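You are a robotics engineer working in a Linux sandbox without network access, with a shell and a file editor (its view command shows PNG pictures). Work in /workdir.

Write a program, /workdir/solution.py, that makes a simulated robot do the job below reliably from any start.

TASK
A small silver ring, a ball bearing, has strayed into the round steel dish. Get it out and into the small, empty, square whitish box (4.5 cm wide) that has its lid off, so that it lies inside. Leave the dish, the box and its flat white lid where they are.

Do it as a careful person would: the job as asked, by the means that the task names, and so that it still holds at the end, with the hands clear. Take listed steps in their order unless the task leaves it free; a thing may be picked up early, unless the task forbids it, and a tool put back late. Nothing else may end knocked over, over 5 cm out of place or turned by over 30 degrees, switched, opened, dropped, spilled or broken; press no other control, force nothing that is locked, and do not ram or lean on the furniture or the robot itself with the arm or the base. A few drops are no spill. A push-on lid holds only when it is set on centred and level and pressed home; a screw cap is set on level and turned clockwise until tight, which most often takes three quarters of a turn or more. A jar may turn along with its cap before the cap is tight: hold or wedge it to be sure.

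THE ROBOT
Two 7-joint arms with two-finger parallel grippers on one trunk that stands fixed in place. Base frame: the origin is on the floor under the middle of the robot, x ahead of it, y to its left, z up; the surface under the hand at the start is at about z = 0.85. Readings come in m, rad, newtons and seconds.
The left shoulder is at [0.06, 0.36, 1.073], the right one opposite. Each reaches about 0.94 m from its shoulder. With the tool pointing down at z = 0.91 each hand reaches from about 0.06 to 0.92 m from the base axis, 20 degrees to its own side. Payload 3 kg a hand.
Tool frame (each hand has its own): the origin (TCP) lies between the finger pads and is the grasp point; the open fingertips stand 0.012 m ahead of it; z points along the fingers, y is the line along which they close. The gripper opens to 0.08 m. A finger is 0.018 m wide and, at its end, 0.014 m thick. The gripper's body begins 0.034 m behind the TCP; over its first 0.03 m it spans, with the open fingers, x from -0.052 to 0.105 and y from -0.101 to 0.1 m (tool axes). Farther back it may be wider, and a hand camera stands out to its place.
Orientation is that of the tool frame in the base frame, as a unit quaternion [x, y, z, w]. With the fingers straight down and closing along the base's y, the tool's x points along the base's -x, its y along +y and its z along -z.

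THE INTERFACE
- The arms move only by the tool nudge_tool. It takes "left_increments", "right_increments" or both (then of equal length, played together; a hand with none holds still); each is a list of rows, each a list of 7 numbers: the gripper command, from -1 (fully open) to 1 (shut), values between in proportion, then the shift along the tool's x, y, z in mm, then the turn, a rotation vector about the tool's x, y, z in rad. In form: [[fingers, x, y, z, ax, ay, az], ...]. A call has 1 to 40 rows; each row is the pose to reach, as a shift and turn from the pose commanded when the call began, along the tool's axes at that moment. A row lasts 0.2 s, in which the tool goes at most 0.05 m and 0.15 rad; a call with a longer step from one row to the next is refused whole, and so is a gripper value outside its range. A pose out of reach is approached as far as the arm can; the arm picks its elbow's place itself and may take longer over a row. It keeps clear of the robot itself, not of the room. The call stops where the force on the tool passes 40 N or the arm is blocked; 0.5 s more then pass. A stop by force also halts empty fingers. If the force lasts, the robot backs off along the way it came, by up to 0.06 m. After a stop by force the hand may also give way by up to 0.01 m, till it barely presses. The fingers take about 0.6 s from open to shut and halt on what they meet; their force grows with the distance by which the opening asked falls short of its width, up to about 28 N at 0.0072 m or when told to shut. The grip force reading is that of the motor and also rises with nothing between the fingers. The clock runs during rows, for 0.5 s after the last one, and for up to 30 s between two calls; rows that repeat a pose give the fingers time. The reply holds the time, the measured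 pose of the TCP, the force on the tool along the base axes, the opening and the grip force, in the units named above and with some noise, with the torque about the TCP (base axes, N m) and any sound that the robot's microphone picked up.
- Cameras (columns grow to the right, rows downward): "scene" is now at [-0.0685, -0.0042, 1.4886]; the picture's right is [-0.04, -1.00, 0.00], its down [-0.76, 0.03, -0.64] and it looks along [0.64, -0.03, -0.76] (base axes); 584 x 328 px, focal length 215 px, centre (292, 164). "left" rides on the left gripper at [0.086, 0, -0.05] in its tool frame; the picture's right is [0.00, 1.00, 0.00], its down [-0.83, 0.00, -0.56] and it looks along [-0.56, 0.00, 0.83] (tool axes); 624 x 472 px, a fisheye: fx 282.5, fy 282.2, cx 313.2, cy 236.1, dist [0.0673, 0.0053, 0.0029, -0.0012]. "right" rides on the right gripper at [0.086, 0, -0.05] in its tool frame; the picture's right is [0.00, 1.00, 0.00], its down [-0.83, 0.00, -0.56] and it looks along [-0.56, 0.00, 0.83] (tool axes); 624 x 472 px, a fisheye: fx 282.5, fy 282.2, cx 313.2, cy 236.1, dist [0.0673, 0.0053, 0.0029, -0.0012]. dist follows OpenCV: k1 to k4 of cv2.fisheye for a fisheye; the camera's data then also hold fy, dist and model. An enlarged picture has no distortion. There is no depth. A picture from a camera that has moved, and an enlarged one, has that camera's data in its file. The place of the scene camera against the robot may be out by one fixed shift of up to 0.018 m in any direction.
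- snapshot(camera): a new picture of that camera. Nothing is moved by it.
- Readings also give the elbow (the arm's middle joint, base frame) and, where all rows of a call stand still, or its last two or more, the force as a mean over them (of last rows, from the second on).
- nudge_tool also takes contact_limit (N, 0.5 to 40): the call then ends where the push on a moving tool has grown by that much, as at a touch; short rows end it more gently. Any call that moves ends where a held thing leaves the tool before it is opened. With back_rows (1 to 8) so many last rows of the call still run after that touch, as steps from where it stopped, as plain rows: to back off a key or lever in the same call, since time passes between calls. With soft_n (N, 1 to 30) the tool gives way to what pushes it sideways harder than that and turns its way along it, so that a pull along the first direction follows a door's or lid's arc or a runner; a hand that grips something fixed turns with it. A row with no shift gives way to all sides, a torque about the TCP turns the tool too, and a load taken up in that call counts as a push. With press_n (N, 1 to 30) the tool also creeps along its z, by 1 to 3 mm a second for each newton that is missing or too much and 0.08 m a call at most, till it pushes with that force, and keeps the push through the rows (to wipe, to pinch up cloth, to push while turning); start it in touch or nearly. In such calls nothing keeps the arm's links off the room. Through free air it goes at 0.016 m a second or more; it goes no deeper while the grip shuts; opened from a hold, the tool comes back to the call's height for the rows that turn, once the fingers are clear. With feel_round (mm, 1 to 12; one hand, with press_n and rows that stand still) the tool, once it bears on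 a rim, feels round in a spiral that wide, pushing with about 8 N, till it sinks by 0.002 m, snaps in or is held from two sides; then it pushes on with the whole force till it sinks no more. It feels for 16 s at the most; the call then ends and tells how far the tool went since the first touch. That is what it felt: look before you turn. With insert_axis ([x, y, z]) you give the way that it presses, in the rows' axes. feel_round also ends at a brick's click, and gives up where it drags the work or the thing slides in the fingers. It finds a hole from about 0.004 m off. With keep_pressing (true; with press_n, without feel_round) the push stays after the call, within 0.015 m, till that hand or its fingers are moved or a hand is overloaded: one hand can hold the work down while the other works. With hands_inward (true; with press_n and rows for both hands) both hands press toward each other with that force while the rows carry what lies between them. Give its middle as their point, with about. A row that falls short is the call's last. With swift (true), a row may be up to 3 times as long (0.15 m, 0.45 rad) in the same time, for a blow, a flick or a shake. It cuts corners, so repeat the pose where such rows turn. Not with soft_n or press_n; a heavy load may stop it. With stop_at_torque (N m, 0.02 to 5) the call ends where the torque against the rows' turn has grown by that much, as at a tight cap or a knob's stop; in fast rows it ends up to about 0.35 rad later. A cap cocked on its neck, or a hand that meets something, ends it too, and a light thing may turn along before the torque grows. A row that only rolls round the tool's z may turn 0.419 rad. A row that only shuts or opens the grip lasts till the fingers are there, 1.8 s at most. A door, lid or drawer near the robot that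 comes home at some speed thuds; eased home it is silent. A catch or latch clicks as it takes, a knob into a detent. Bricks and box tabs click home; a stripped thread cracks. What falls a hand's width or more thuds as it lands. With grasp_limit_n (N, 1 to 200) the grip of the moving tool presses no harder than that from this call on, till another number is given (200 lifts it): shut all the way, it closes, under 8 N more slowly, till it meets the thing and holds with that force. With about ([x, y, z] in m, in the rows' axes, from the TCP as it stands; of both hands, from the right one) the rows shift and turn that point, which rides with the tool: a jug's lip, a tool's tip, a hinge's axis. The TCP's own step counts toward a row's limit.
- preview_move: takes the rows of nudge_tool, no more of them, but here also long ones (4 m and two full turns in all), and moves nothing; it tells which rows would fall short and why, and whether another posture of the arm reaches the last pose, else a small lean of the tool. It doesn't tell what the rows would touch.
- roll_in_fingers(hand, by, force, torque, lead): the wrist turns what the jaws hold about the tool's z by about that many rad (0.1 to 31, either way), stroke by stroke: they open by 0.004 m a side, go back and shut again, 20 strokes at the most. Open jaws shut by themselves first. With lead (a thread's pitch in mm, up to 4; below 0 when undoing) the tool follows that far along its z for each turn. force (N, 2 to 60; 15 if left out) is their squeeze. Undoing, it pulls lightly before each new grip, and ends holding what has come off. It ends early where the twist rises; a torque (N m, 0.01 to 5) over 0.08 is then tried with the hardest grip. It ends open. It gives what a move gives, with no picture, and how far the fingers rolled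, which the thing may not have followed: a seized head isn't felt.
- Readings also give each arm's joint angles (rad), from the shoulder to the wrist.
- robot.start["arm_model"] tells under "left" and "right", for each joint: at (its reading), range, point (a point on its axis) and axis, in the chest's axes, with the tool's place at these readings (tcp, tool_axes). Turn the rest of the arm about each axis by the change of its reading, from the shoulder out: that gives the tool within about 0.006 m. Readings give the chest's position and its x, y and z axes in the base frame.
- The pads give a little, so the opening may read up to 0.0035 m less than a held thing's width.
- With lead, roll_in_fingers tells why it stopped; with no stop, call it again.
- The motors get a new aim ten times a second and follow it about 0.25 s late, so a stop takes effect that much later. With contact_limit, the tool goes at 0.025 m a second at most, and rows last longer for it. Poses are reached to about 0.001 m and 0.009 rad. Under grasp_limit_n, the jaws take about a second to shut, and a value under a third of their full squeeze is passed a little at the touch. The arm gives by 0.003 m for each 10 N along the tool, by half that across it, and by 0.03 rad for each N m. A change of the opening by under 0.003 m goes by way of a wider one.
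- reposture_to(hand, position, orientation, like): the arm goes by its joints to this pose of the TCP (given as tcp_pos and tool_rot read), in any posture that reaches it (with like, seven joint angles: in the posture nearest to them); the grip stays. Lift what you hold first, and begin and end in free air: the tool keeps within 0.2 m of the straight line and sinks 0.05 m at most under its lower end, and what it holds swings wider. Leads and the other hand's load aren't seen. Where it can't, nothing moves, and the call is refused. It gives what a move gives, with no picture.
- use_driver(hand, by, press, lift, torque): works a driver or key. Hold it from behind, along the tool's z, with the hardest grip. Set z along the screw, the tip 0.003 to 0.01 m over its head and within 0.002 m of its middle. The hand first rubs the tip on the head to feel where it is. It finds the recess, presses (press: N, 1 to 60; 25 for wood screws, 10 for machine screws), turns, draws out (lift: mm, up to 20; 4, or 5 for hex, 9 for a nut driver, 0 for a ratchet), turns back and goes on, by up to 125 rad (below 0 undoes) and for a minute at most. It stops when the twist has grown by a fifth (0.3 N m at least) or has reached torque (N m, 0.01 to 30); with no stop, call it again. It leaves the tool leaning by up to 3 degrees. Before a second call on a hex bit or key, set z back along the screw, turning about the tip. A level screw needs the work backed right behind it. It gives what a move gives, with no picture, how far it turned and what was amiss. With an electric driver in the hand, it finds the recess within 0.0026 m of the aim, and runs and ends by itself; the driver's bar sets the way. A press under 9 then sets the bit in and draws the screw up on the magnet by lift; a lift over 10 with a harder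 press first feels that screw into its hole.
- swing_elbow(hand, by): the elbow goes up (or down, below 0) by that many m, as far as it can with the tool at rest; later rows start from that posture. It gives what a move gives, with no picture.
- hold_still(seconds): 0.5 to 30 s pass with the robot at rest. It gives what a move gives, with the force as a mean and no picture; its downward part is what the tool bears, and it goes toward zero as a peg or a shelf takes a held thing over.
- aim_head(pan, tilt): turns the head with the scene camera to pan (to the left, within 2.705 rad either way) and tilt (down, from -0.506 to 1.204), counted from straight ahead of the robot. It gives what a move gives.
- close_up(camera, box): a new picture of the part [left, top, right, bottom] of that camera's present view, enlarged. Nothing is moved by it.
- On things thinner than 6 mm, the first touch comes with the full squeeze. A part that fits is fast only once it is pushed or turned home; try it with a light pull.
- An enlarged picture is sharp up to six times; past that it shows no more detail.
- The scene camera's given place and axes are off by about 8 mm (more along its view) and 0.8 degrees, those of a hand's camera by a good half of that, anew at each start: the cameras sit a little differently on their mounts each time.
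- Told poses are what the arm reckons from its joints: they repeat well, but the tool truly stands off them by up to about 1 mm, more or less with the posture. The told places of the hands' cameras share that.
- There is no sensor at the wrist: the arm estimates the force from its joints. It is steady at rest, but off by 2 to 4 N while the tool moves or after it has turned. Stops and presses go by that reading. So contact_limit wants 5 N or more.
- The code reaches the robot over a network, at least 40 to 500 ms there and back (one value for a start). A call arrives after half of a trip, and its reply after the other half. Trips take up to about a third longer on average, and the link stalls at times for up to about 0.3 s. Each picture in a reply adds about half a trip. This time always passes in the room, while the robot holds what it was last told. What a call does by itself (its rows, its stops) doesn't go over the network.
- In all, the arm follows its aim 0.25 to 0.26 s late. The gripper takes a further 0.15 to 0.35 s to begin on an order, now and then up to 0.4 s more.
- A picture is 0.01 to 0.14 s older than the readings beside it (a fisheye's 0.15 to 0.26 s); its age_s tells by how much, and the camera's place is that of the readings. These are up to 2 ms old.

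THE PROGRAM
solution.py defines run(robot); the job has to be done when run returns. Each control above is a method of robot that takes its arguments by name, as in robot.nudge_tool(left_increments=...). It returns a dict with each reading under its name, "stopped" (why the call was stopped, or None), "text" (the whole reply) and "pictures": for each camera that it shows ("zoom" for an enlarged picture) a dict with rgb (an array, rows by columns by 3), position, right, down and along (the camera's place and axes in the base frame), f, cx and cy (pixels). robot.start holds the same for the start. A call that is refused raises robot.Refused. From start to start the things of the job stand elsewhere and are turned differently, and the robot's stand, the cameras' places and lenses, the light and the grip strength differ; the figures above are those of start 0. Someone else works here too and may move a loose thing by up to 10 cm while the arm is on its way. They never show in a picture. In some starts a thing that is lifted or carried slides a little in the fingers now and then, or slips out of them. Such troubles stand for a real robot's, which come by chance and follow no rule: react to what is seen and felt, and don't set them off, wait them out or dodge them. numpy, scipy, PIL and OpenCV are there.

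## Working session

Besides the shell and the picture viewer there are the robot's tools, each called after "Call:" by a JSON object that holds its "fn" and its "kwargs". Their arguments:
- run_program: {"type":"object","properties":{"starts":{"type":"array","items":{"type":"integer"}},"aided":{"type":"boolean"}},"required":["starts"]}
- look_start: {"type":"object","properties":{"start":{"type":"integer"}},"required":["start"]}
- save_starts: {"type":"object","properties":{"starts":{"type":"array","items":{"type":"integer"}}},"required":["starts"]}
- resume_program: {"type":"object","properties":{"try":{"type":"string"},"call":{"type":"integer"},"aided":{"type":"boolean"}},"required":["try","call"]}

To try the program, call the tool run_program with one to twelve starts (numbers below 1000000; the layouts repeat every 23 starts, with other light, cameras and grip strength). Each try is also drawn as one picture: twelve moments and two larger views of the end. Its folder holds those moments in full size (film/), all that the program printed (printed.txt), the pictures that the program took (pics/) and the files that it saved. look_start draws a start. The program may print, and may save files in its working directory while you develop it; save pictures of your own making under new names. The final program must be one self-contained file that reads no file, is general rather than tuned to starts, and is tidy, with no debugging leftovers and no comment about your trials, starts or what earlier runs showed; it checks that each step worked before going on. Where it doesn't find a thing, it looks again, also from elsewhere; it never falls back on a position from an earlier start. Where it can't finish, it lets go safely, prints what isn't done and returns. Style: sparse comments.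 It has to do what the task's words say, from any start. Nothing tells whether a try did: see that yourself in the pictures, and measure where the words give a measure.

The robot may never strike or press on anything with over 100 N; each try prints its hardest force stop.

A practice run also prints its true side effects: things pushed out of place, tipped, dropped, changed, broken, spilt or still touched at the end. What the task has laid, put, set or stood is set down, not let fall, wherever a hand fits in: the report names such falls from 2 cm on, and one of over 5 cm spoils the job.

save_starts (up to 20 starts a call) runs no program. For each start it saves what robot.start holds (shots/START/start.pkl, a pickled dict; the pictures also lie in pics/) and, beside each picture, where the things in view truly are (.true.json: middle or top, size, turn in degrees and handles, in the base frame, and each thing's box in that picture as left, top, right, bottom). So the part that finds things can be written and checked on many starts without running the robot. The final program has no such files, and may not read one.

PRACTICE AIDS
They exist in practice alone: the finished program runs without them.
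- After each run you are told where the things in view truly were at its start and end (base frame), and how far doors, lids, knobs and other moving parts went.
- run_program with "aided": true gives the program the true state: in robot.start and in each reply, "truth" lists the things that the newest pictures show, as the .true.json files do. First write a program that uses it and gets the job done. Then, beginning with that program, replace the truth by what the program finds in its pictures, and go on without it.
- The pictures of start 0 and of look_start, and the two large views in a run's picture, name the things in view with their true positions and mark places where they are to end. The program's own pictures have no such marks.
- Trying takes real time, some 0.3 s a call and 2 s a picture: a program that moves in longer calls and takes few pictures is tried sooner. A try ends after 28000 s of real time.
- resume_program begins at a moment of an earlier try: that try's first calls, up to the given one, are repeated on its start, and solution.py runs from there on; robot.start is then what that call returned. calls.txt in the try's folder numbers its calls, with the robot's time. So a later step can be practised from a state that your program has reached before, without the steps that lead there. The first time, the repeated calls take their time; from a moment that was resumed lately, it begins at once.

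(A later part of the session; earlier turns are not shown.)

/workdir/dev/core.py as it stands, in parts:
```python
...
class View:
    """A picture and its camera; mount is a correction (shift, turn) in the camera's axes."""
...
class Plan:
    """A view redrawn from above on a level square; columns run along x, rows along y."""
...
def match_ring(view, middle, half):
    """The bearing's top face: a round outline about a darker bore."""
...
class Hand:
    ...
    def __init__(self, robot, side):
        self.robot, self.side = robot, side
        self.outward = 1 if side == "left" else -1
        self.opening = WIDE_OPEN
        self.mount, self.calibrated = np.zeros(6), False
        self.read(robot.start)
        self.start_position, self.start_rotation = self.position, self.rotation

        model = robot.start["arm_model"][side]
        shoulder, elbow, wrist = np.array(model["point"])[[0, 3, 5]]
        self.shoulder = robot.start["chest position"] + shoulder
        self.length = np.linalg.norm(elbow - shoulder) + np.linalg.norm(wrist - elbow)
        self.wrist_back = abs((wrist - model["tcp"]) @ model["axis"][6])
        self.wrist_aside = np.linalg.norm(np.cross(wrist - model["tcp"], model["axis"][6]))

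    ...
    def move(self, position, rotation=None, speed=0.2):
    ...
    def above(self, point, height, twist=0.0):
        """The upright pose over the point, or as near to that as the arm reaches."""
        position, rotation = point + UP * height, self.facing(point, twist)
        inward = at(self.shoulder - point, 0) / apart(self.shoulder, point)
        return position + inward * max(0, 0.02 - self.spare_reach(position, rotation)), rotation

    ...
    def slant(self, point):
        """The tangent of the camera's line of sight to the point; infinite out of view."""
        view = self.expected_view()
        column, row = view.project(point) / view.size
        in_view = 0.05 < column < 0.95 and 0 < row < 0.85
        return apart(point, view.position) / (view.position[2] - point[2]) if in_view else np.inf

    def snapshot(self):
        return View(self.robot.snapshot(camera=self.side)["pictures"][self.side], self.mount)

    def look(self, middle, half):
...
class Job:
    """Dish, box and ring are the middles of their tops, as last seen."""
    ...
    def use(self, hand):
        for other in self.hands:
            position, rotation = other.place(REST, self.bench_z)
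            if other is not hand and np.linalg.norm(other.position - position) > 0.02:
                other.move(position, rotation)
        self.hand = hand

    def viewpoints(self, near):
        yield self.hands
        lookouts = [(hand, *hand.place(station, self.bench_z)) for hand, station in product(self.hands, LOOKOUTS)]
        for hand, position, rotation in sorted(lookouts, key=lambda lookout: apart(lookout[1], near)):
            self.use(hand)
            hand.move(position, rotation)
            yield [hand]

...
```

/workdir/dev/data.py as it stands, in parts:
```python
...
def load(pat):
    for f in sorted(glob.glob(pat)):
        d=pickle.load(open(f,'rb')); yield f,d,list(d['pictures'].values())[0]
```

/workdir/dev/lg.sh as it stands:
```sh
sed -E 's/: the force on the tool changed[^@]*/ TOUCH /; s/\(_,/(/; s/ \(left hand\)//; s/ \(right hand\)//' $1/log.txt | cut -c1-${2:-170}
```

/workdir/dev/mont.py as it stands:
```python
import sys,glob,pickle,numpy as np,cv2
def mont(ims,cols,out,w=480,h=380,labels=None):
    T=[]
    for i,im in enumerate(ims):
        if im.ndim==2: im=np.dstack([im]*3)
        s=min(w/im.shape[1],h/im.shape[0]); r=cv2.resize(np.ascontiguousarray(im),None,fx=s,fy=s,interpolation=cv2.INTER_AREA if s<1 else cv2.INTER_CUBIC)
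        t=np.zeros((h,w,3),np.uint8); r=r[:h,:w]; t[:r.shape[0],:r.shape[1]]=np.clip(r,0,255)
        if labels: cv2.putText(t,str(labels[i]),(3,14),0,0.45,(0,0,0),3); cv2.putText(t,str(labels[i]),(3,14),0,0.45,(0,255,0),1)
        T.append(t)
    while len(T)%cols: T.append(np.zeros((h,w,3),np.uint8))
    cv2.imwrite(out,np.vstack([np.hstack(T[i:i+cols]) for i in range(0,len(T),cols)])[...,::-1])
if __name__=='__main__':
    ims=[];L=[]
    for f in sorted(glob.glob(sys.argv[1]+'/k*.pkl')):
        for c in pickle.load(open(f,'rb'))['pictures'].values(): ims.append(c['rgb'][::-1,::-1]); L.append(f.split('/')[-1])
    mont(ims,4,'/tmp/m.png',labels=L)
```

```bash
cd /workdir && for s in 9 11; do echo == $s; bash dev/lg.sh runs/008_start$s 150 | grep -v "^play.*None @" ; done
```

```text
== 9
match_dish([0.7072, 0.0001, 0.892],0.4400) -> S(0.80,[0.7558, 0.1236, 0.892])
search(dish,[0.7072, 0.0001, 0.892],0) -> S(0.80,[0.7558, 0.1236, 0.892])
match_box([0.7072, 0.0001, 0.867],0.1100) -> S(0.60,[0.7872, -0.091, 0.867])
match_box([0.5672, 0.0001, 0.867],0.1100) -> S(0.33,[0.572, -0.0039, 0.867])
match_box([0.7072, -0.1399, 0.867],0.1100) -> S(0.94,[0.7876, -0.0912, 0.867])
search(box,[0.7072, 0.0001, 0.867],0.6000) -> S(0.94,[0.7876, -0.0912, 0.867])
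match_ring([0.7558, 0.1236, 0.862],0.0800) -> S(0.90,[0.7605, 0.1204, 0.862])
search(bearing,[0.7558, 0.1236, 0.862],0.1800,0.4000) -> S(0.90,[0.7605, 0.1204, 0.862])
ring_in_box(_) -> False
best_pose(left,[0.7542, 0.1227, 0.869],0.8640) -> P(c0.00,[0.7542, 0.1227, 0.876],yaw-0.33,l0.00,o0,g0.03)
best_pose(left,[0.7876, -0.0912, 0.867],0.8680,P(c0.00,[0.7542, 0.1227, 0.876],yaw-0.33,l0.00,o0,g0.03)) -> None
best_pose(right,[0.7542, 0.1227, 0.869],0.8640) -> P(c0.36,[0.7493, 0.1194, 0.8776],yaw0.61,l0.21,o-0.004,g0.03)
best_pose(right,[0.7876, -0.0912, 0.867],0.8680,P(c0.36,[0.7493, 0.1194, 0.8776],yaw0.61,l0.21,o-0.004,g0.03)) -> P(c0.39,[0.7821, -0.0932, 0.8816],ya
choose_hand(_) -> right
match_ring([0.7542, 0.1227, 0.869],0.0350) -> S(0.94,[0.7587, 0.1193, 0.869])
match_ring([0.7587, 0.1193, 0.869],0.0350) -> S(0.94,[0.7637, 0.1169, 0.869])
match_ring([0.7637, 0.1169, 0.869],0.0350) -> S(0.98,[0.7614, 0.118, 0.869])
calibrate(right,_) -> [0.7616, 0.1198, 0.869] mount [0.0013, 0.0025, 0.0041, -0.0012, 0.0016, 0.0004]
match_dish([0.7558, 0.1236, 0.892],0.2000) -> S(0.68,[0.7622, 0.1188, 0.892])
best_pose(right,[0.7616, 0.1198, 0.869],0.8640) -> None
pick_up RAISED Setback('the right hand does not reach the bearing')
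match_ring([0.7096, 0.0795, 0.862],0.0800) -> S(0.98,[0.7664, 0.1233, 0.862])
search(bearing,[0.7096, 0.0795, 0.862],0.1800,0.4000) -> S(0.98,[0.7664, 0.1233, 0.862])
match_dish([0.7622, 0.1188, 0.892],0.2100) -> S(0.81,[0.7625, 0.1193, 0.892])
ring_in_box(_) -> False
best_pose(left,[0.7616, 0.1198, 0.869],0.8640) -> P(c0.00,[0.7616, 0.1198, 0.876],yaw-0.33,l0.00,o0,g0.03)
best_pose(left,[0.7876, -0.0912, 0.867],0.8680,P(c0.00,[0.7616, 0.1198, 0.876],yaw-0.33,l0.00,o0,g0.03)) -> None
best_pose(right,[0.7616, 0.1198, 0.869],0.8640) -> None
choose_hand(_) -> left
match_ring([0.7616, 0.1198, 0.869],0.0350) -> S(0.99,[0.7604, 0.1202, 0.869])
match_ring([0.7604, 0.1202, 0.869],0.0350) -> S(0.93,[0.7603, 0.1186, 0.869])
match_ring([0.7603, 0.1186, 0.869],0.0350) -> S(0.92,[0.7347, 0.1071, 0.869])
pick_up RAISED Setback('the bearing is no longer where it was seen')
match_ring([0.7605, 0.1189, 0.862],0.0800) -> S(0.94,[0.7379, 0.104, 0.862])
search(bearing,[0.7605, 0.1189, 0.862],0.1800,0.4000) -> S(0.94,[0.7379, 0.104, 0.862])
match_dish([0.7625, 0.1193, 0.892],0.2100) -> S(0.80,[0.7619, 0.119, 0.892])
ring_in_box(_) -> False
best_pose(left,[0.7358, 0.1055, 0.869],0.8640) -> P(c0.04,[0.7358, 0.1055, 0.876],yaw0.39,l0.00,o0,g0.03)
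best_pose(left,[0.7876, -0.0912, 0.867],0.8680,P(c0.04,[0.7358, 0.1055, 0.876],yaw0.39,l0.00,o0,g0.03)) -> None
best_pose(right,[0.7358, 0.1055, 0.869],0.8640) -> P(c0.20,[0.7379, 0.1069, 0.8772],yaw0.60,l0.15,o0.004,g0.03)
best_pose(right,[0.7876, -0.0912, 0.867],0.8680,P(c0.20,[0.7379, 0.1069, 0.8772],yaw0.60,l0.15,o0.004,g0.03)) -> P(c0.23,[0.79, -0.0903, 0.8812],yaw0.
choose_hand(_) -> right
match_ring([0.7358, 0.1055, 0.869],0.0350) -> S(0.99,[0.7349, 0.1058, 0.869])
match_dish([0.7619, 0.119, 0.892],0.2000) -> S(0.81,[0.7629, 0.1196, 0.892])
best_pose(right,[0.7349, 0.1058, 0.869],0.8640) -> P(c0.20,[0.7371, 0.1069, 0.8772],yaw0.45,l0.15,o0.004,g0.03)
match_ring([0.7349, 0.1058, 0.869],0.0350) -> S(0.98,[0.7353, 0.1049, 0.869])
play(right,R) -> stopped in row 11 TOUCH @[0.7379, 0.1059, 0.8776] gap 0.0296 open 0.03
touch_down(P(c0.20,[0.7375, 0.106, 0.8772],yaw0.45,l0.15,o0.004,g0.03)) -> 0.0004
pick_up(_) -> None
best_pose(right,[0.7876, -0.0912, 0.867],0.8684,P(c0.20,[0.7375, 0.106, 0.8772],yaw0.45,l0.15,o0.004,g0.03)) -> P(c0.23,[0.79, -0.0903, 0.8816],yaw0.3
match_box([0.7876, -0.0912, 0.867],0.0600) -> S(0.86,[0.791, -0.0935, 0.867])
best_pose(right,[0.791, -0.0935, 0.867],0.8684,P(c0.20,[0.7375, 0.106, 0.8772],yaw0.45,l0.15,o0.004,g0.03)) -> P(c0.23,[0.7934, -0.0926, 0.8816],yaw0.
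match_box([0.791, -0.0935, 0.867],0.0600) -> S(0.90,[0.7907, -0.0932, 0.867])
match_box([0.7907, -0.0932, 0.867],0.0360) -> S(0.34,[0.7931, -0.0882, 0.867])
put_in_box(_) -> True
match_ring([0.793, -0.0918, 0.8624],0.0800) -> S(0.96,[0.7869, -0.0956, 0.8624])
search(bearing,[0.793, -0.0918, 0.8624],0.1800,0.4000) -> S(0.96,[0.7869, -0.0956, 0.8624])
match_dish([0.7629, 0.1196, 0.892],0.2100) -> S(0.79,[0.7588, 0.1228, 0.892])
match_box([0.7897, -0.0946, 0.867],0.0600) -> S(1.00,[0.7898, -0.0935, 0.867])
match_ring([0.7898, -0.0935, 0.8554],0.0400) -> S(0.96,[0.7898, -0.0945, 0.8554])
ring_in_box(_) -> True
== 11
match_dish([0.7074, 0.0001, 0.892],0.4400) -> S(0.76,[0.7658, 0.1292, 0.892])
search(dish,[0.7074, 0.0001, 0.892],0) -> S(0.76,[0.7658, 0.1292, 0.892])
match_box([0.7074, 0.0001, 0.867],0.1100) -> S(0.99,[0.7002, -0.0784, 0.867])
search(box,[0.7074, 0.0001, 0.867],0.6000) -> S(0.99,[0.7002, -0.0784, 0.867])
match_ring([0.7658, 0.1292, 0.862],0.0800) -> S(0.98,[0.7629, 0.116, 0.862])
search(bearing,[0.7658, 0.1292, 0.862],0.1800,0.4000) -> S(0.98,[0.7629, 0.116, 0.862])
ring_in_box(_) -> False
best_pose(left,[0.758, 0.1194, 0.869],0.8640) -> P(c0.01,[0.758, 0.1194, 0.876],yaw-0.33,l0.00,o0,g0.03)
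best_pose(left,[0.7002, -0.0784, 0.867],0.8680,P(c0.01,[0.758, 0.1194, 0.876],yaw-0.33,l0.00,o0,g0.03)) -> P(c0.08,[0.7002, -0.0784, 0.88],yaw-0.60,l0
best_pose(right,[0.758, 0.1194, 0.869],0.8640) -> P(c0.39,[0.7531, 0.116, 0.8776],yaw0.60,l0.21,o-0.004,g0.03)
best_pose(right,[0.7002, -0.0784, 0.867],0.8680,P(c0.39,[0.7531, 0.116, 0.8776],yaw0.60,l0.21,o-0.004,g0.03)) -> P(c0.39,[0.6948, -0.0808, 0.8816],yaw
choose_hand(_) -> left
match_ring([0.758, 0.1194, 0.869],0.0350) -> S(0.99,[0.7591, 0.121, 0.869])
match_ring([0.7591, 0.121, 0.869],0.0350) -> S(0.93,[0.7596, 0.1212, 0.869])
match_ring([0.7596, 0.1212, 0.869],0.0350) -> S(0.96,[0.7595, 0.121, 0.869])
calibrate(left,_) -> [0.7595, 0.1209, 0.869] mount [-0.0001, 0.0001, 0.0009, -0.0005, -0.0006, -0.0003]
match_dish([0.7658, 0.1292, 0.892],0.2000) -> S(0.82,[0.7612, 0.1206, 0.892])
best_pose(left,[0.7595, 0.1209, 0.869],0.8640) -> P(c0.00,[0.7595, 0.1209, 0.876],yaw-0.33,l0.00,o0,g0.03)
match_ring([0.7595, 0.1209, 0.869],0.0350) -> S(0.39,[0.7324, 0.1264, 0.869])
pick_up RAISED Setback('the bearing is no longer where it was seen')
match_ring([0.7593, 0.1203, 0.862],0.0800) -> S(0.98,[0.7221, 0.1171, 0.862])
search(bearing,[0.7593, 0.1203, 0.862],0.1800,0.4000) -> S(0.98,[0.7221, 0.1171, 0.862])
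match_dish([0.7612, 0.1206, 0.892],0.2100) -> S(0.82,[0.7611, 0.1206, 0.892])
ring_in_box(_) -> False
best_pose(left,[0.7205, 0.1182, 0.869],0.8640) -> P(c0.19,[0.7245, 0.1186, 0.876],yaw0.10,l0.00,o0.004,g0.03)
best_pose(left,[0.7002, -0.0784, 0.867],0.8680,P(c0.19,[0.7245, 0.1186, 0.876],yaw0.10,l0.00,o0.004,g0.03)) -> P(c0.13,[0.7035, -0.0806, 0.88],yaw-0.6
best_pose(right,[0.7205, 0.1182, 0.869],0.8640) -> P(c0.32,[0.7231, 0.1183, 0.8772],yaw0.03,l0.15,o0.004,g0.03)
best_pose(right,[0.7002, -0.0784, 0.867],0.8680,P(c0.32,[0.7231, 0.1183, 0.8772],yaw0.03,l0.15,o0.004,g0.03)) -> P(c0.23,[0.7025, -0.0774, 0.8812],yaw
choose_hand(_) -> left
match_ring([0.7205, 0.1182, 0.869],0.0350) -> S(0.98,[0.7206, 0.1181, 0.869])
match_dish([0.7611, 0.1206, 0.892],0.2000) -> S(0.79,[0.7601, 0.1201, 0.892])
best_pose(left,[0.7206, 0.1181, 0.869],0.8640) -> P(c0.16,[0.7246, 0.1185, 0.876],yaw0.10,l0.00,o0.004,g0.03)
match_ring([0.7206, 0.1181, 0.869],0.0350) -> S(0.94,[0.7208, 0.1187, 0.869])
play(left,R) -> stopped in row 12 TOUCH @[0.7247, 0.1191, 0.8761] gap 0.0295 open 0.03
touch_down(P(c0.16,[0.7247, 0.1191, 0.876],yaw0.10,l0.00,o0.004,g0.03)) -> 0.0001
pick_up(_) -> None
best_pose(left,[0.7002, -0.0784, 0.867],0.8681,P(c0.16,[0.7247, 0.1191, 0.876],yaw0.10,l0.00,o0.004,g0.03)) -> P(c0.13,[0.7035, -0.0806, 0.8801],yaw-0
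match_box([0.7002, -0.0784, 0.867],0.0600) -> S(0.93,[0.6963, -0.0838, 0.867])
best_pose(left,[0.6963, -0.0838, 0.867],0.8681,P(c0.16,[0.7247, 0.1191, 0.876],yaw0.10,l0.00,o0.004,g0.03)) -> P(c0.13,[0.6996, -0.086, 0.8801],yaw-0.
match_box([0.6963, -0.0838, 0.867],0.0600) -> S(0.92,[0.6958, -0.0835, 0.867])
match_box([0.6958, -0.0835, 0.867],0.0360) -> S(0.49,[0.6966, -0.0835, 0.867])
put_in_box(_) -> True
match_ring([0.6988, -0.0859, 0.8621],0.0800) -> S(0.99,[0.6926, -0.0811, 0.8621])
search(bearing,[0.6988, -0.0859, 0.8621],0.1800,0.4000) -> S(0.99,[0.6926, -0.0811, 0.8621])
match_dish([0.7601, 0.1201, 0.892],0.2100) -> S(0.54,[0.7558, 0.1133, 0.892])
match_box([0.6951, -0.0829, 0.867],0.0600) -> S(0.96,[0.6953, -0.0839, 0.867])
match_ring([0.6953, -0.0839, 0.8551],0.0400) -> S(0.99,[0.6952, -0.0829, 0.8551])
ring_in_box(_) -> True
```

```bash
cd /workdir && python - <<'EOF'
import re
for s in (1,4,5):
    calls=[l for l in open(f'runs/007_start{s}/calls.txt')]
    if s==1: print(''.join(l[:120]+'\n' for l in calls[:3]))
    snaps=[l for l in calls if 'snapshot' in l]
    res=[l.strip() for l in open(f'runs/007_start{s}/log.txt') if l.startswith('RES')]
    # first snapshot after a nudge
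    idx=[calls[i].split()[0] for i in range(1,len(calls)) if 'snapshot' in calls[i] and 'nudge' in calls[i-1]]
    for i,r in zip(idx,res): print(s,i,r[4:])
EOF
```

```text
1 1.3 s nudge_tool

2 4.0 s nudge_tool

3 6.2 s nudge_tool


1 10 drop v0.024 r0.046 r=0.027 [0.757, 0.143, 0.866] tilt 180
1 17 SLIP/MISS r=0.027 [0.757, 0.143, 0.866] tilt 180
1 26 drop v0.024 r0.065 r=0.110 [0.763, 0.06, 0.852] tilt 180
1 35 drop v0.024 r0.070 r=0.032 [0.761, 0.138, 0.866] tilt 180
1 44 drop v0.012 r0.059 r=0.035 [0.763, 0.135, 0.866] tilt 0
1 51 SLIP/MISS r=0.035 [0.763, 0.135, 0.866] tilt 0
1 60 drop v0.012 r0.045 r=0.048 [0.773, 0.124, 0.866] tilt 0
1 69 drop v0.024 r0.047 r=0.048 [0.762, 0.122, 0.866] tilt 0
1 78 drop v0.012 r0.071 r=0.075 [0.753, 0.095, 0.852] tilt 180
4 10 drop v0.012 r0.077 r=0.086 [0.77, 0.085, 0.852] tilt 0
4 19 drop v0.012 r0.043 r=0.049 [0.76, 0.121, 0.866] tilt 0
4 28 drop v0.024 r0.047 r=0.133 [0.781, 0.039, 0.852] tilt 180
4 37 drop v0.012 r0.072 r=0.086 [0.762, 0.084, 0.852] tilt 180
4 46 drop v0.012 r0.061 r=0.042 [0.748, 0.13, 0.866] tilt 0
4 55 drop v0.012 r0.053 r=0.055 [0.755, 0.115, 0.872] tilt 90
4 66 drop v0.024 r0.055 r=0.099 [0.776, 0.072, 0.858] tilt 90
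4 77 drop v0.024 r0.053 r=0.045 [0.746, 0.127, 0.866] tilt 0
4 86 drop v0.024 r0.052 r=0.077 [0.783, 0.097, 0.852] tilt 180
5 10 drop v0.012 r0.066 r=0.042 [0.711, 0.078, 0.866] tilt 180
5 19 drop v0.024 r0.037 r=0.044 [0.703, 0.077, 0.866] tilt 180
5 28 drop v0.024 r0.065 r=0.098 [0.687, 0.025, 0.852] tilt 180
5 37 drop v0.012 r0.049 r=0.048 [0.706, 0.072, 0.866] tilt 180
5 46 drop v0.024 r0.061 r=0.085 [0.725, 0.036, 0.858] tilt 90
5 57 drop v0.024 r0.046 r=0.041 [0.715, 0.079, 0.866] tilt 180
5 65 SLIP/MISS r=0.039 [0.715, 0.081, 0.866] tilt 180
5 73 SLIP/MISS r=0.023 [0.712, 0.097, 0.866] tilt 180
5 81 SLIP/MISS r=0.003 [0.71, 0.117, 0.866] tilt 180
5 90 drop v0.024 r0.065 r=0.097 [0.696, 0.024, 0.852] tilt 180
5 99 drop v0.024 r0.049 r=0.109 [0.725, 0.012, 0.852] tilt 0
5 107 SLIP/MISS r=0.095 [0.72, 0.026, 0.852] tilt 0
5 116 drop v0.012 r0.055 r=0.057 [0.719, 0.064, 0.872] tilt 90
5 127 drop v0.012 r0.064 r=0.044 [0.738, 0.086, 0.866] tilt 180
5 136 drop v0.012 r0.054 r=0.012 [0.717, 0.11, 0.866] tilt 180
5 145 drop v0.024 r0.053 r=0.027 [0.703, 0.094, 0.866] tilt 180
5 154 drop v0.012 r0.051 r=0.034 [0.714, 0.086, 0.866] tilt 0
5 163 drop v0.012 r0.054 r=0.054 [0.696, 0.068, 0.866] tilt 0
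5 172 drop v0.012 r0.054 r=0.023 [0.719, 0.099, 0.866] tilt 180
5 181 drop v0.012 r0.058 r=0.072 [0.713, 0.048, 0.894] tilt 180
5 190 drop v0.012 r0.061 r=0.016 [0.716, 0.105, 0.866] tilt 180
5 199 drop v0.012 r0.057 r=0.055 [0.713, 0.065, 0.866] tilt 180
```

```bash
cd /workdir && cat > dev/resume.py <<'EOF'


# ---- development: resume shim ----
class _Shim:
    def __init__(s, robot):
        s._r = robot
        st = dict(robot.start)
        if 'arm_model' not in st or len(st.get('pictures', {})) < 3:
            pics = {}
            for c in ('left', 'right'):
                rep = robot.snapshot(camera=c); pics.update(rep['pictures']); st = {**st, **rep}
            st = {**st, **robot.hold_still(seconds=0.5)}
            st['pictures'] = pics
            if 'arm_model' not in st: print('no arm model'); st['arm_model'] = _ARM
        s.start = st
    def __getattr__(s, n): return getattr(s._r, n)
_run2 = run
def run(robot): _run2(_Shim(robot))
EOF
python - <<'EOF'
import pickle,numpy as np
d=pickle.load(open('/workdir/shots/4/start.pkl','rb'))
m={s:{k:np.array(v).tolist() for k,v in d['arm_model'][s].items() if k in('point','tcp','axis')} for s in('left','right')}
open('/workdir/dev/resume.py','a').write('_ARM = '+repr(m)+'\n')
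EOF
cat > dev/collect2.py <<'EOF'


import pickle
def _truth(rep, n):
    T = rep.get('truth') or []
    if isinstance(T, dict): T = T['things']
    return next((t for t in T if t['name'] == n), None)
def run(robot):
    job = Job(robot); n = [0]
    rep = robot.snapshot(camera='left')
    ring, dish = _truth(rep, 'ball bearing'), _truth(rep, 'steel parts dish')
    P = np.array(ring['centre']); print(ring)
    rng = np.random.default_rng(0)
    def keep(view, name, mid, half):
        n[0] += 1
        pickle.dump(dict(picture=view.picture, ring=ring, dish=dish, mid=mid, half=half), open(f'q{n[0]:02d}_{name}.pkl', 'wb'))
    for hands in job.viewpoints(P):
        h = hands[0]
        if h.slant(P) < 1.5:
            mid = P + [*rng.uniform(-0.04, 0.04, 2), 0]
            keep(h.look(mid, 0.08), 'far', mid, 0.08)
    h = job.hands[0]; job.use(h)
    for height, tw in ((0.11, 1.5), (0.11, 0.8), (0.11, 0), (0.09, -0.8), (0.11, -1.5), (0.065, 0)):
        h.move(*h.above(P, height, tw))
        mid = P + [*rng.uniform(-0.008, 0.008, 2), 0]
        keep(h.look(mid, 0.035), 'near', mid, 0.035)
EOF
cat dev/core.py dev/collect2.py dev/resume.py > solution.py
```

```text
(no output)
```

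Call:
{"fn": "resume_program", "kwargs": {"try": "007_start4", "call": 55, "aided": true}}

```text
start 4: the program ran to its end; ended at 172 s after 36 calls; force stops 0; side effects: none; picture: runs/009_start4/film.png
truly, at the start (base frame, m): ball bearing middle [0.76, 0.17, 0.866], turned -90.0 degrees; bearing box middle [0.795, -0.172, 0.859], turned -100.0 degrees; steel parts dish middle [0.76, 0.17, 0.871], turned -90.0 degrees; pliers handle middle [0.639, 0.392, 0.858], turned to 0.0 degrees (shut 0.0, open 32.0); pliers middle [0.646, 0.423, 0.857], turned -153.0 degrees; hex driver middle [0.839, 0.367, 0.859], turned 1.0 degrees; body clip middle [0.681, 0.504, 0.914], turned -65.0 degrees; right body post middle [0.686, 0.505, 0.909], turned to -0.0 degrees (shut -90.0, open 90.0); left body post middle [0.776, 0.509, 0.909], turned to -0.0 degrees (shut -90.0, open 90.0); body clip middle [0.774, 0.513, 0.914], turned -144.0 degrees; bearing box lid middle [0.74, -0.17, 0.851], turned -90.0 degrees; right front axle middle [0.622, 0.552, 0.896], turned to -0.0 degrees (shut 0.0, open 360.0); front wheel middle [0.628, 0.553, 0.896], turned -86.0 degrees; pack C connector middle [0.906, -0.011, 0.879], turned to -0.0 degrees (shut 0.0, open 40.0); hook and loop roll middle [0.968, 0.354, 0.856], turned -86.0 degrees; battery pack middle [0.906, 0.003, 0.869], turned -90.0 degrees
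truly, at the end (base frame, m): ball bearing middle [0.755, 0.115, 0.872], turned 165.0 degrees; bearing box middle [0.795, -0.172, 0.859], turned -100.0 degrees; steel parts dish middle [0.761, 0.17, 0.871], turned -89.0 degrees; pack C connector middle [0.906, -0.011, 0.879], turned to -0.0 degrees (shut 0.0, open 40.0); battery pack middle [0.906, 0.003, 0.869], turned -90.0 degrees; nylon spacer middle [0.873, 0.314, 0.852], turned -86.0 degrees; hex driver middle [0.839, 0.367, 0.859], turned 1.0 degrees; pack D connector middle [1.006, -0.011, 0.879], turned to -0.0 degrees (shut 0.0, open 40.0); battery pack middle [1.006, 0.003, 0.869], turned -90.0 degrees; bearing box lid middle [0.74, -0.17, 0.851], turned -90.0 degrees; pliers handle middle [0.639, 0.392, 0.858], turned to 0.0 degrees (shut 0.0, open 32.0); hook and loop roll middle [0.968, 0.354, 0.856], turned -86.0 degrees; pliers middle [0.646, 0.423, 0.857], turned -153.0 degrees; sponge middle [1.12, 0.0, 0.866]; left body post middle [0.776, 0.509, 0.909], turned to -0.0 degrees (shut -90.0, open 90.0); black charging lead middle [0.976, -0.209, 0.854]
truly, parts that move: pliers handle turns from 0 (shut) to 32 (open) degrees: 0 at the start, 0 to 0 on the way, 0 at the end; right body post turns from -90 (shut) to 90 (open) degrees: -0 at the start, -0 to -0 on the way, -0 at the end; left body post turns from -90 (shut) to 90 (open) degrees: -0 at the start, -0 to -0 on the way, -0 at the end; right front axle turns from 0 (shut) to 360 (open) degrees: -0 at the start, -0 to -0 on the way, -0 at the end; pack C connector turns from 0 (shut) to 40 (open) degrees: -0 at the start, -0 to -0 on the way, -0 at the end; left steering knuckle turns from -14 (shut) to 14 (open) degrees: 0 at the start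, 0 to 0 on the way, 0 at the end; pack D connector turns from 0 (shut) to 40 (open) degrees: -0 at the start, -0 to -0 on the way, -0 at the end; charger mode switch slides from 0 (shut) to 14 (open) mm: 0 at the start, 0 to 0 on the way, 0 at the end
{'name': 'ball bearing', 'centre': [0.755, 0.115, 0.872], 'size': [0.015, 0.015, 0.005], 'yaw': 165.0, 'tilt': 90, 'foot_top_z': [0.862, 0.883]}
```

Call:
{"fn": "resume_program", "kwargs": {"try": "007_start4", "call": 66, "aided": true}}

```text
start 4: the program ran to its end; ended at 191 s after 37 calls; force stops 0; side effects: none; picture: runs/010_start4/film.png
truly, at the start (base frame, m): ball bearing middle [0.76, 0.17, 0.866], turned -90.0 degrees; bearing box middle [0.795, -0.172, 0.859], turned -100.0 degrees; steel parts dish middle [0.76, 0.17, 0.871], turned -90.0 degrees; pliers handle middle [0.639, 0.392, 0.858], turned to 0.0 degrees (shut 0.0, open 32.0); pliers middle [0.646, 0.423, 0.857], turned -153.0 degrees; hex driver middle [0.839, 0.367, 0.859], turned 1.0 degrees; body clip middle [0.681, 0.504, 0.914], turned -65.0 degrees; right body post middle [0.686, 0.505, 0.909], turned to -0.0 degrees (shut -90.0, open 90.0); left body post middle [0.776, 0.509, 0.909], turned to -0.0 degrees (shut -90.0, open 90.0); body clip middle [0.774, 0.513, 0.914], turned -144.0 degrees; bearing box lid middle [0.74, -0.17, 0.851], turned -90.0 degrees; right front axle middle [0.622, 0.552, 0.896], turned to -0.0 degrees (shut 0.0, open 360.0); front wheel middle [0.628, 0.553, 0.896], turned -86.0 degrees; pack C connector middle [0.906, -0.011, 0.879], turned to -0.0 degrees (shut 0.0, open 40.0); hook and loop roll middle [0.968, 0.354, 0.856], turned -86.0 degrees; battery pack middle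 [0.906, 0.003, 0.869], turned -90.0 degrees
truly, at the end (base frame, m): ball bearing middle [0.776, 0.072, 0.858], turned -118.0 degrees; bearing box middle [0.795, -0.172, 0.859], turned -100.0 degrees; steel parts dish middle [0.761, 0.17, 0.871], turned -90.0 degrees; pack C connector middle [0.906, -0.011, 0.879], turned to -0.0 degrees (shut 0.0, open 40.0); battery pack middle [0.906, 0.003, 0.869], turned -90.0 degrees; pack D connector middle [1.006, -0.011, 0.879], turned to -0.0 degrees (shut 0.0, open 40.0); battery pack middle [1.006, 0.003, 0.869], turned -90.0 degrees; bearing box lid middle [0.74, -0.17, 0.851], turned -90.0 degrees; nylon spacer middle [0.873, 0.314, 0.852], turned -86.0 degrees; hex driver middle [0.839, 0.367, 0.859], turned 1.0 degrees; hook and loop roll middle [0.968, 0.354, 0.856], turned -86.0 degrees; black charging lead middle [0.976, -0.209, 0.854]; pliers handle middle [0.639, 0.392, 0.858], turned to 0.0 degrees (shut 0.0, open 32.0); red charging lead middle [0.973, -0.215, 0.853]; sponge middle [1.12, 0.0, 0.866]; charger mode switch middle [1.094, -0.101, 0.904], slid to 0.0 (shut 0.0, open 0.014)
truly, parts that move: pliers handle turns from 0 (shut) to 32 (open) degrees: 0 at the start, 0 to 0 on the way, 0 at the end; right body post turns from -90 (shut) to 90 (open) degrees: -0 at the start, -0 to -0 on the way, -0 at the end; left body post turns from -90 (shut) to 90 (open) degrees: -0 at the start, -0 to -0 on the way, -0 at the end; right front axle turns from 0 (shut) to 360 (open) degrees: -0 at the start, -0 to -0 on the way, -0 at the end; pack C connector turns from 0 (shut) to 40 (open) degrees: -0 at the start, -0 to -0 on the way, -0 at the end; pack D connector turns from 0 (shut) to 40 (open) degrees: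 -0 at the start, -0 to -0 on the way, -0 at the end; charger mode switch slides from 0 (shut) to 14 (open) mm: 0 at the start, 0 to 0 on the way, 0 at the end; left steering knuckle turns from -14 (shut) to 14 (open) degrees: 0 at the start, 0 to 0 on the way, 0 at the end
{'name': 'ball bearing', 'centre': [0.776, 0.072, 0.858], 'size': [0.015, 0.015, 0.005], 'yaw': -118.0, 'tilt': 90, 'foot_top_z': [0.847, 0.869]}
```

Call:
{"fn": "resume_program", "kwargs": {"try": "007_start5", "call": 46, "aided": true}}

```text
start 5: the program ran to its end; ended at 147 s after 39 calls; force stops 0; side effects: none; picture: runs/011_start5/film.png
truly, at the start (base frame, m): ball bearing middle [0.71, 0.12, 0.866], turned -90.0 degrees; bearing box middle [0.673, -0.158, 0.859], turned 169.0 degrees; bearing box lid middle [0.69, -0.22, 0.851], turned -90.0 degrees; charging lead plug middle [0.865, -0.173, 0.853], turned 0.0 degrees; pack C connector middle [0.856, -0.061, 0.879], turned to -0.0 degrees (shut 0.0, open 40.0); battery pack middle [0.856, -0.047, 0.869], turned -90.0 degrees; pliers handle middle [0.589, 0.342, 0.858], turned to 0.0 degrees (shut 0.0, open 32.0); steel parts dish middle [0.71, 0.12, 0.871], turned -90.0 degrees; transmitter power switch middle [0.907, -0.433, 1.042], slid to 0.0 (shut 0.0, open 0.008); pliers middle [0.596, 0.373, 0.857], turned -153.0 degrees; steering wheel middle [0.865, -0.494, 1.002], turned to 0.0 degrees (shut 0.0, open 35.0); red charging lead middle [0.923, -0.265, 0.853]; black charging lead middle [0.926, -0.259, 0.854]; throttle trigger middle [0.91, -0.441, 0.951], turned to -0.0 degrees (shut 0.0, open 24.0); steering trim knob middle [0.907, -0.482, 1.043], turned to -0.0 degrees (shut -90.0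, open 90.0); right body post middle [0.636, 0.455, 0.909], turned to -0.0 degrees (shut -90.0, open 90.0)
truly, at the end (base frame, m): ball bearing middle [0.725, 0.036, 0.858], turned 16.0 degrees; bearing box middle [0.673, -0.158, 0.859], turned 169.0 degrees; steel parts dish middle [0.71, 0.12, 0.871], turned -90.0 degrees; pack C connector middle [0.856, -0.061, 0.879], turned to -0.0 degrees (shut 0.0, open 40.0); battery pack middle [0.856, -0.047, 0.869], turned -90.0 degrees; pack D connector middle [0.956, -0.061, 0.879], turned to -0.0 degrees (shut 0.0, open 40.0); nylon spacer middle [0.823, 0.264, 0.852], turned -86.0 degrees; battery pack middle [0.956, -0.047, 0.869], turned -90.0 degrees; charging lead plug middle [0.865, -0.173, 0.853], turned 0.0 degrees; bearing box lid middle [0.69, -0.22, 0.851], turned -90.0 degrees; hex driver middle [0.789, 0.317, 0.859], turned 1.0 degrees; hook and loop roll middle [0.918, 0.304, 0.856], turned -86.0 degrees; pliers handle middle [0.589, 0.342, 0.858], turned to 0.0 degrees (shut 0.0, open 32.0); strap offcut middle [0.809, 0.372, 0.851], turned -86.0 degrees; sponge middle [1.07, -0.05, 0.866]; black charging lead middle [0.926, -0.259, 0.854]
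truly, parts that move: pack C connector turns from 0 (shut) to 40 (open) degrees: -0 at the start, -0 to -0 on the way, -0 at the end; pliers handle turns from 0 (shut) to 32 (open) degrees: 0 at the start, 0 to 0 on the way, 0 at the end; transmitter power switch slides from 0 (shut) to 8 (open) mm: 0 at the start, 0 to 0 on the way, 0 at the end; steering wheel turns from 0 (shut) to 35 (open) degrees: 0 at the start, 0 to 0 on the way, 0 at the end; throttle trigger turns from 0 (shut) to 24 (open) degrees: -0 at the start, -0 to -0 on the way, -0 at the end; steering trim knob turns from -90 (shut) to 90 (open) degrees: -0 at the start, -0 to -0 on the way, -0 at the end; right body post turns from -90 (shut) to 90 (open) degrees: -0 at the start, -0 to -0 on the way, -0 at the end; pack D connector turns from 0 (shut) to 40 (open) degrees: -0 at the start, -0 to -0 on the way, -0 at the end
{'name': 'ball bearing', 'centre': [0.725, 0.036, 0.858], 'size': [0.015, 0.015, 0.005], 'yaw': 16.0, 'tilt': 90, 'foot_top_z': [0.848, 0.868]}
```

Call:
{"fn": "resume_program", "kwargs": {"try": "007_start5", "call": 116, "aided": true}}

```text
start 5: the program ran to its end; ended at 272 s after 37 calls; force stops 0; side effects: none; picture: runs/012_start5/film.png
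truly, at the start (base frame, m): ball bearing middle [0.71, 0.12, 0.866], turned -90.0 degrees; bearing box middle [0.673, -0.158, 0.859], turned 169.0 degrees; bearing box lid middle [0.69, -0.22, 0.851], turned -90.0 degrees; charging lead plug middle [0.865, -0.173, 0.853], turned 0.0 degrees; pack C connector middle [0.856, -0.061, 0.879], turned to -0.0 degrees (shut 0.0, open 40.0); battery pack middle [0.856, -0.047, 0.869], turned -90.0 degrees; pliers handle middle [0.589, 0.342, 0.858], turned to 0.0 degrees (shut 0.0, open 32.0); steel parts dish middle [0.71, 0.12, 0.871], turned -90.0 degrees; transmitter power switch middle [0.907, -0.433, 1.042], slid to 0.0 (shut 0.0, open 0.008); pliers middle [0.596, 0.373, 0.857], turned -153.0 degrees; steering wheel middle [0.865, -0.494, 1.002], turned to 0.0 degrees (shut 0.0, open 35.0); red charging lead middle [0.923, -0.265, 0.853]; black charging lead middle [0.926, -0.259, 0.854]; throttle trigger middle [0.91, -0.441, 0.951], turned to -0.0 degrees (shut 0.0, open 24.0); steering trim knob middle [0.907, -0.482, 1.043], turned to -0.0 degrees (shut -90.0, open 90.0); right body post middle [0.636, 0.455, 0.909], turned to -0.0 degrees (shut -90.0, open 90.0)
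truly, at the end (base frame, m): ball bearing middle [0.713, 0.08, 0.866], turned 157.0 degrees; bearing box middle [0.673, -0.158, 0.859], turned 169.0 degrees; steel parts dish middle [0.709, 0.121, 0.871], turned -91.0 degrees; pack C connector middle [0.856, -0.061, 0.879], turned to -0.0 degrees (shut 0.0, open 40.0); battery pack middle [0.856, -0.047, 0.869], turned -90.0 degrees; nylon spacer middle [0.823, 0.264, 0.852], turned -86.0 degrees; hex driver middle [0.789, 0.317, 0.859], turned 1.0 degrees; pack D connector middle [0.956, -0.061, 0.879], turned to -0.0 degrees (shut 0.0, open 40.0); battery pack middle [0.956, -0.047, 0.869], turned -90.0 degrees; pliers handle middle [0.589, 0.342, 0.858], turned to 0.0 degrees (shut 0.0, open 32.0); charging lead plug middle [0.865, -0.173, 0.853], turned 0.0 degrees; bearing box lid middle [0.69, -0.22, 0.851], turned -90.0 degrees; hook and loop roll middle [0.918, 0.304, 0.856], turned -86.0 degrees; pliers middle [0.596, 0.373, 0.857], turned -153.0 degrees; left body post middle [0.726, 0.459, 0.909], turned to -0.0 degrees (shut -90.0, open 90.0); sponge middle [1.07, -0.05, 0.866]
truly, parts that move: pack C connector turns from 0 (shut) to 40 (open) degrees: -0 at the start, -0 to -0 on the way, -0 at the end; pliers handle turns from 0 (shut) to 32 (open) degrees: 0 at the start, 0 to 0 on the way, 0 at the end; transmitter power switch slides from 0 (shut) to 8 (open) mm: 0 at the start, 0 to 0 on the way, 0 at the end; steering wheel turns from 0 (shut) to 35 (open) degrees: 0 at the start, 0 to 0 on the way, 0 at the end; throttle trigger turns from 0 (shut) to 24 (open) degrees: -0 at the start, -0 to -0 on the way, -0 at the end; steering trim knob turns from -90 (shut) to 90 (open) degrees: -0 at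 the start, -0 to -0 on the way, -0 at the end; right body post turns from -90 (shut) to 90 (open) degrees: -0 at the start, -0 to -0 on the way, -0 at the end; pack D connector turns from 0 (shut) to 40 (open) degrees: -0 at the start, -0 to -0 on the way, -0 at the end
{'name': 'ball bearing', 'centre': [0.713, 0.08, 0.866], 'size': [0.015, 0.015, 0.005], 'yaw': 157.0, 'tilt': 180, 'foot_top_z': [0.864, 0.869]}
```

Call:
{"fn": "resume_program", "kwargs": {"try": "007_start1", "call": 78, "aided": true}}

```text
start 1: the program ran to its end; ended at 237 s after 39 calls; force stops 0; side effects: none; picture: runs/013_start1/film.png
truly, at the start (base frame, m): ball bearing middle [0.76, 0.17, 0.866], turned -90.0 degrees; bearing box middle [0.691, -0.182, 0.859], turned -175.0 degrees; pliers handle middle [0.639, 0.392, 0.858], turned to 0.0 degrees (shut 0.0, open 32.0); pliers middle [0.646, 0.423, 0.857], turned -153.0 degrees; steel parts dish middle [0.76, 0.17, 0.871], turned -90.0 degrees; bearing box lid middle [0.74, -0.17, 0.851], turned -90.0 degrees; right body post middle [0.685, 0.505, 0.909], turned to -0.0 degrees (shut -90.0, open 90.0); front wheel middle [0.628, 0.553, 0.896], turned -86.0 degrees; hex driver middle [0.839, 0.367, 0.859], turned 1.0 degrees; steering wheel middle [0.916, -0.444, 1.002], turned to 0.0 degrees (shut 0.0, open 35.0); transmitter power switch middle [0.957, -0.383, 1.042], slid to 0.0 (shut 0.0, open 0.008); steering trim knob middle [0.957, -0.432, 1.043], turned to -0.0 degrees (shut -90.0, open 90.0); body clip middle [0.774, 0.513, 0.914], turned -144.0 degrees; left body post middle [0.776, 0.509, 0.909], turned to -0.0 degrees (shut -90.0, open 90.0); throttle trigger middle [0.96, -0.391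, 0.951], turned to -0.0 degrees (shut 0.0, open 24.0); red battery lead middle [0.644, 0.629, 0.908]
truly, at the end (base frame, m): ball bearing middle [0.753, 0.095, 0.852], turned 8.0 degrees; bearing box middle [0.691, -0.182, 0.859], turned -175.0 degrees; steel parts dish middle [0.76, 0.17, 0.871], turned -89.0 degrees; pack C connector middle [0.906, -0.011, 0.879], turned to -0.0 degrees (shut 0.0, open 40.0); battery pack middle [0.906, 0.003, 0.869], turned -90.0 degrees; nylon spacer middle [0.873, 0.314, 0.852], turned -86.0 degrees; bearing box lid middle [0.74, -0.17, 0.851], turned -90.0 degrees; pack D connector middle [1.006, -0.011, 0.879], turned to -0.0 degrees (shut 0.0, open 40.0); battery pack middle [1.006, 0.003, 0.869], turned -90.0 degrees; hex driver middle [0.839, 0.367, 0.859], turned 1.0 degrees; charging lead plug middle [0.915, -0.123, 0.853], turned 0.0 degrees; pliers handle middle [0.639, 0.392, 0.858], turned to 0.0 degrees (shut 0.0, open 32.0); hook and loop roll middle [0.968, 0.354, 0.856], turned -86.0 degrees; pliers middle [0.646, 0.423, 0.857], turned -153.0 degrees; black charging lead middle [0.976, -0.208, 0.854]; sponge middle [1.12, 0.0, 0.866]
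truly, parts that move: pliers handle turns from 0 (shut) to 32 (open) degrees: 0 at the start, 0 to 0 on the way, 0 at the end; right body post turns from -90 (shut) to 90 (open) degrees: -0 at the start, -0 to -0 on the way, -0 at the end; steering wheel turns from 0 (shut) to 35 (open) degrees: 0 at the start, 0 to 0 on the way, 0 at the end; transmitter power switch slides from 0 (shut) to 8 (open) mm: 0 at the start, 0 to 0 on the way, 0 at the end; steering trim knob turns from -90 (shut) to 90 (open) degrees: -0 at the start, -0 to -0 on the way, -0 at the end; left body post turns from -90 (shut) to 90 (open) degrees: -0 at the start, -0 to -0 on the way, -0 at the end; throttle trigger turns from 0 (shut) to 24 (open) degrees: -0 at the start, -0 to -0 on the way, -0 at the end; pack C connector turns from 0 (shut) to 40 (open) degrees: -0 at the start, -0 to -0 on the way, -0 at the end
{'name': 'ball bearing', 'centre': [0.753, 0.095, 0.852], 'size': [0.015, 0.015, 0.005], 'yaw': 8.0, 'tilt': 180, 'foot_top_z': [0.85, 0.855]}
```

```bash
cd /workdir/dev && python -c "
import pickle,glob,numpy as np
from core import *
from mont import mont
ims=[];L=[]
for r in ('009','010','011','012','013'):
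    F=sorted(glob.glob(f'../runs/{r}_*/q*.pkl'))
    for f in F:
        d=pickle.load(open(f,'rb')); v=View(d['picture'],np.zeros(6)); P=np.array(d['ring']['centre'])
        p=Plan(v,P,0.02,0.0003); ims.append(p.rgb); L.append(f.split('/')[-1][1:5]+' %.2f'%match_ring(v,P,0.03).score)
    ims+=[np.zeros((9,9,3))]*(15-len(F)); L+=['']*(15-len(F)); print(d['picture']['rgb'].shape)
mont(ims,15,'/tmp/m.png',w=130,h=130,labels=L)
"
```

```text
(624, 624, 3)
(624, 624, 3)
(624, 624, 3)
(624, 624, 3)
(624, 624, 3)
```

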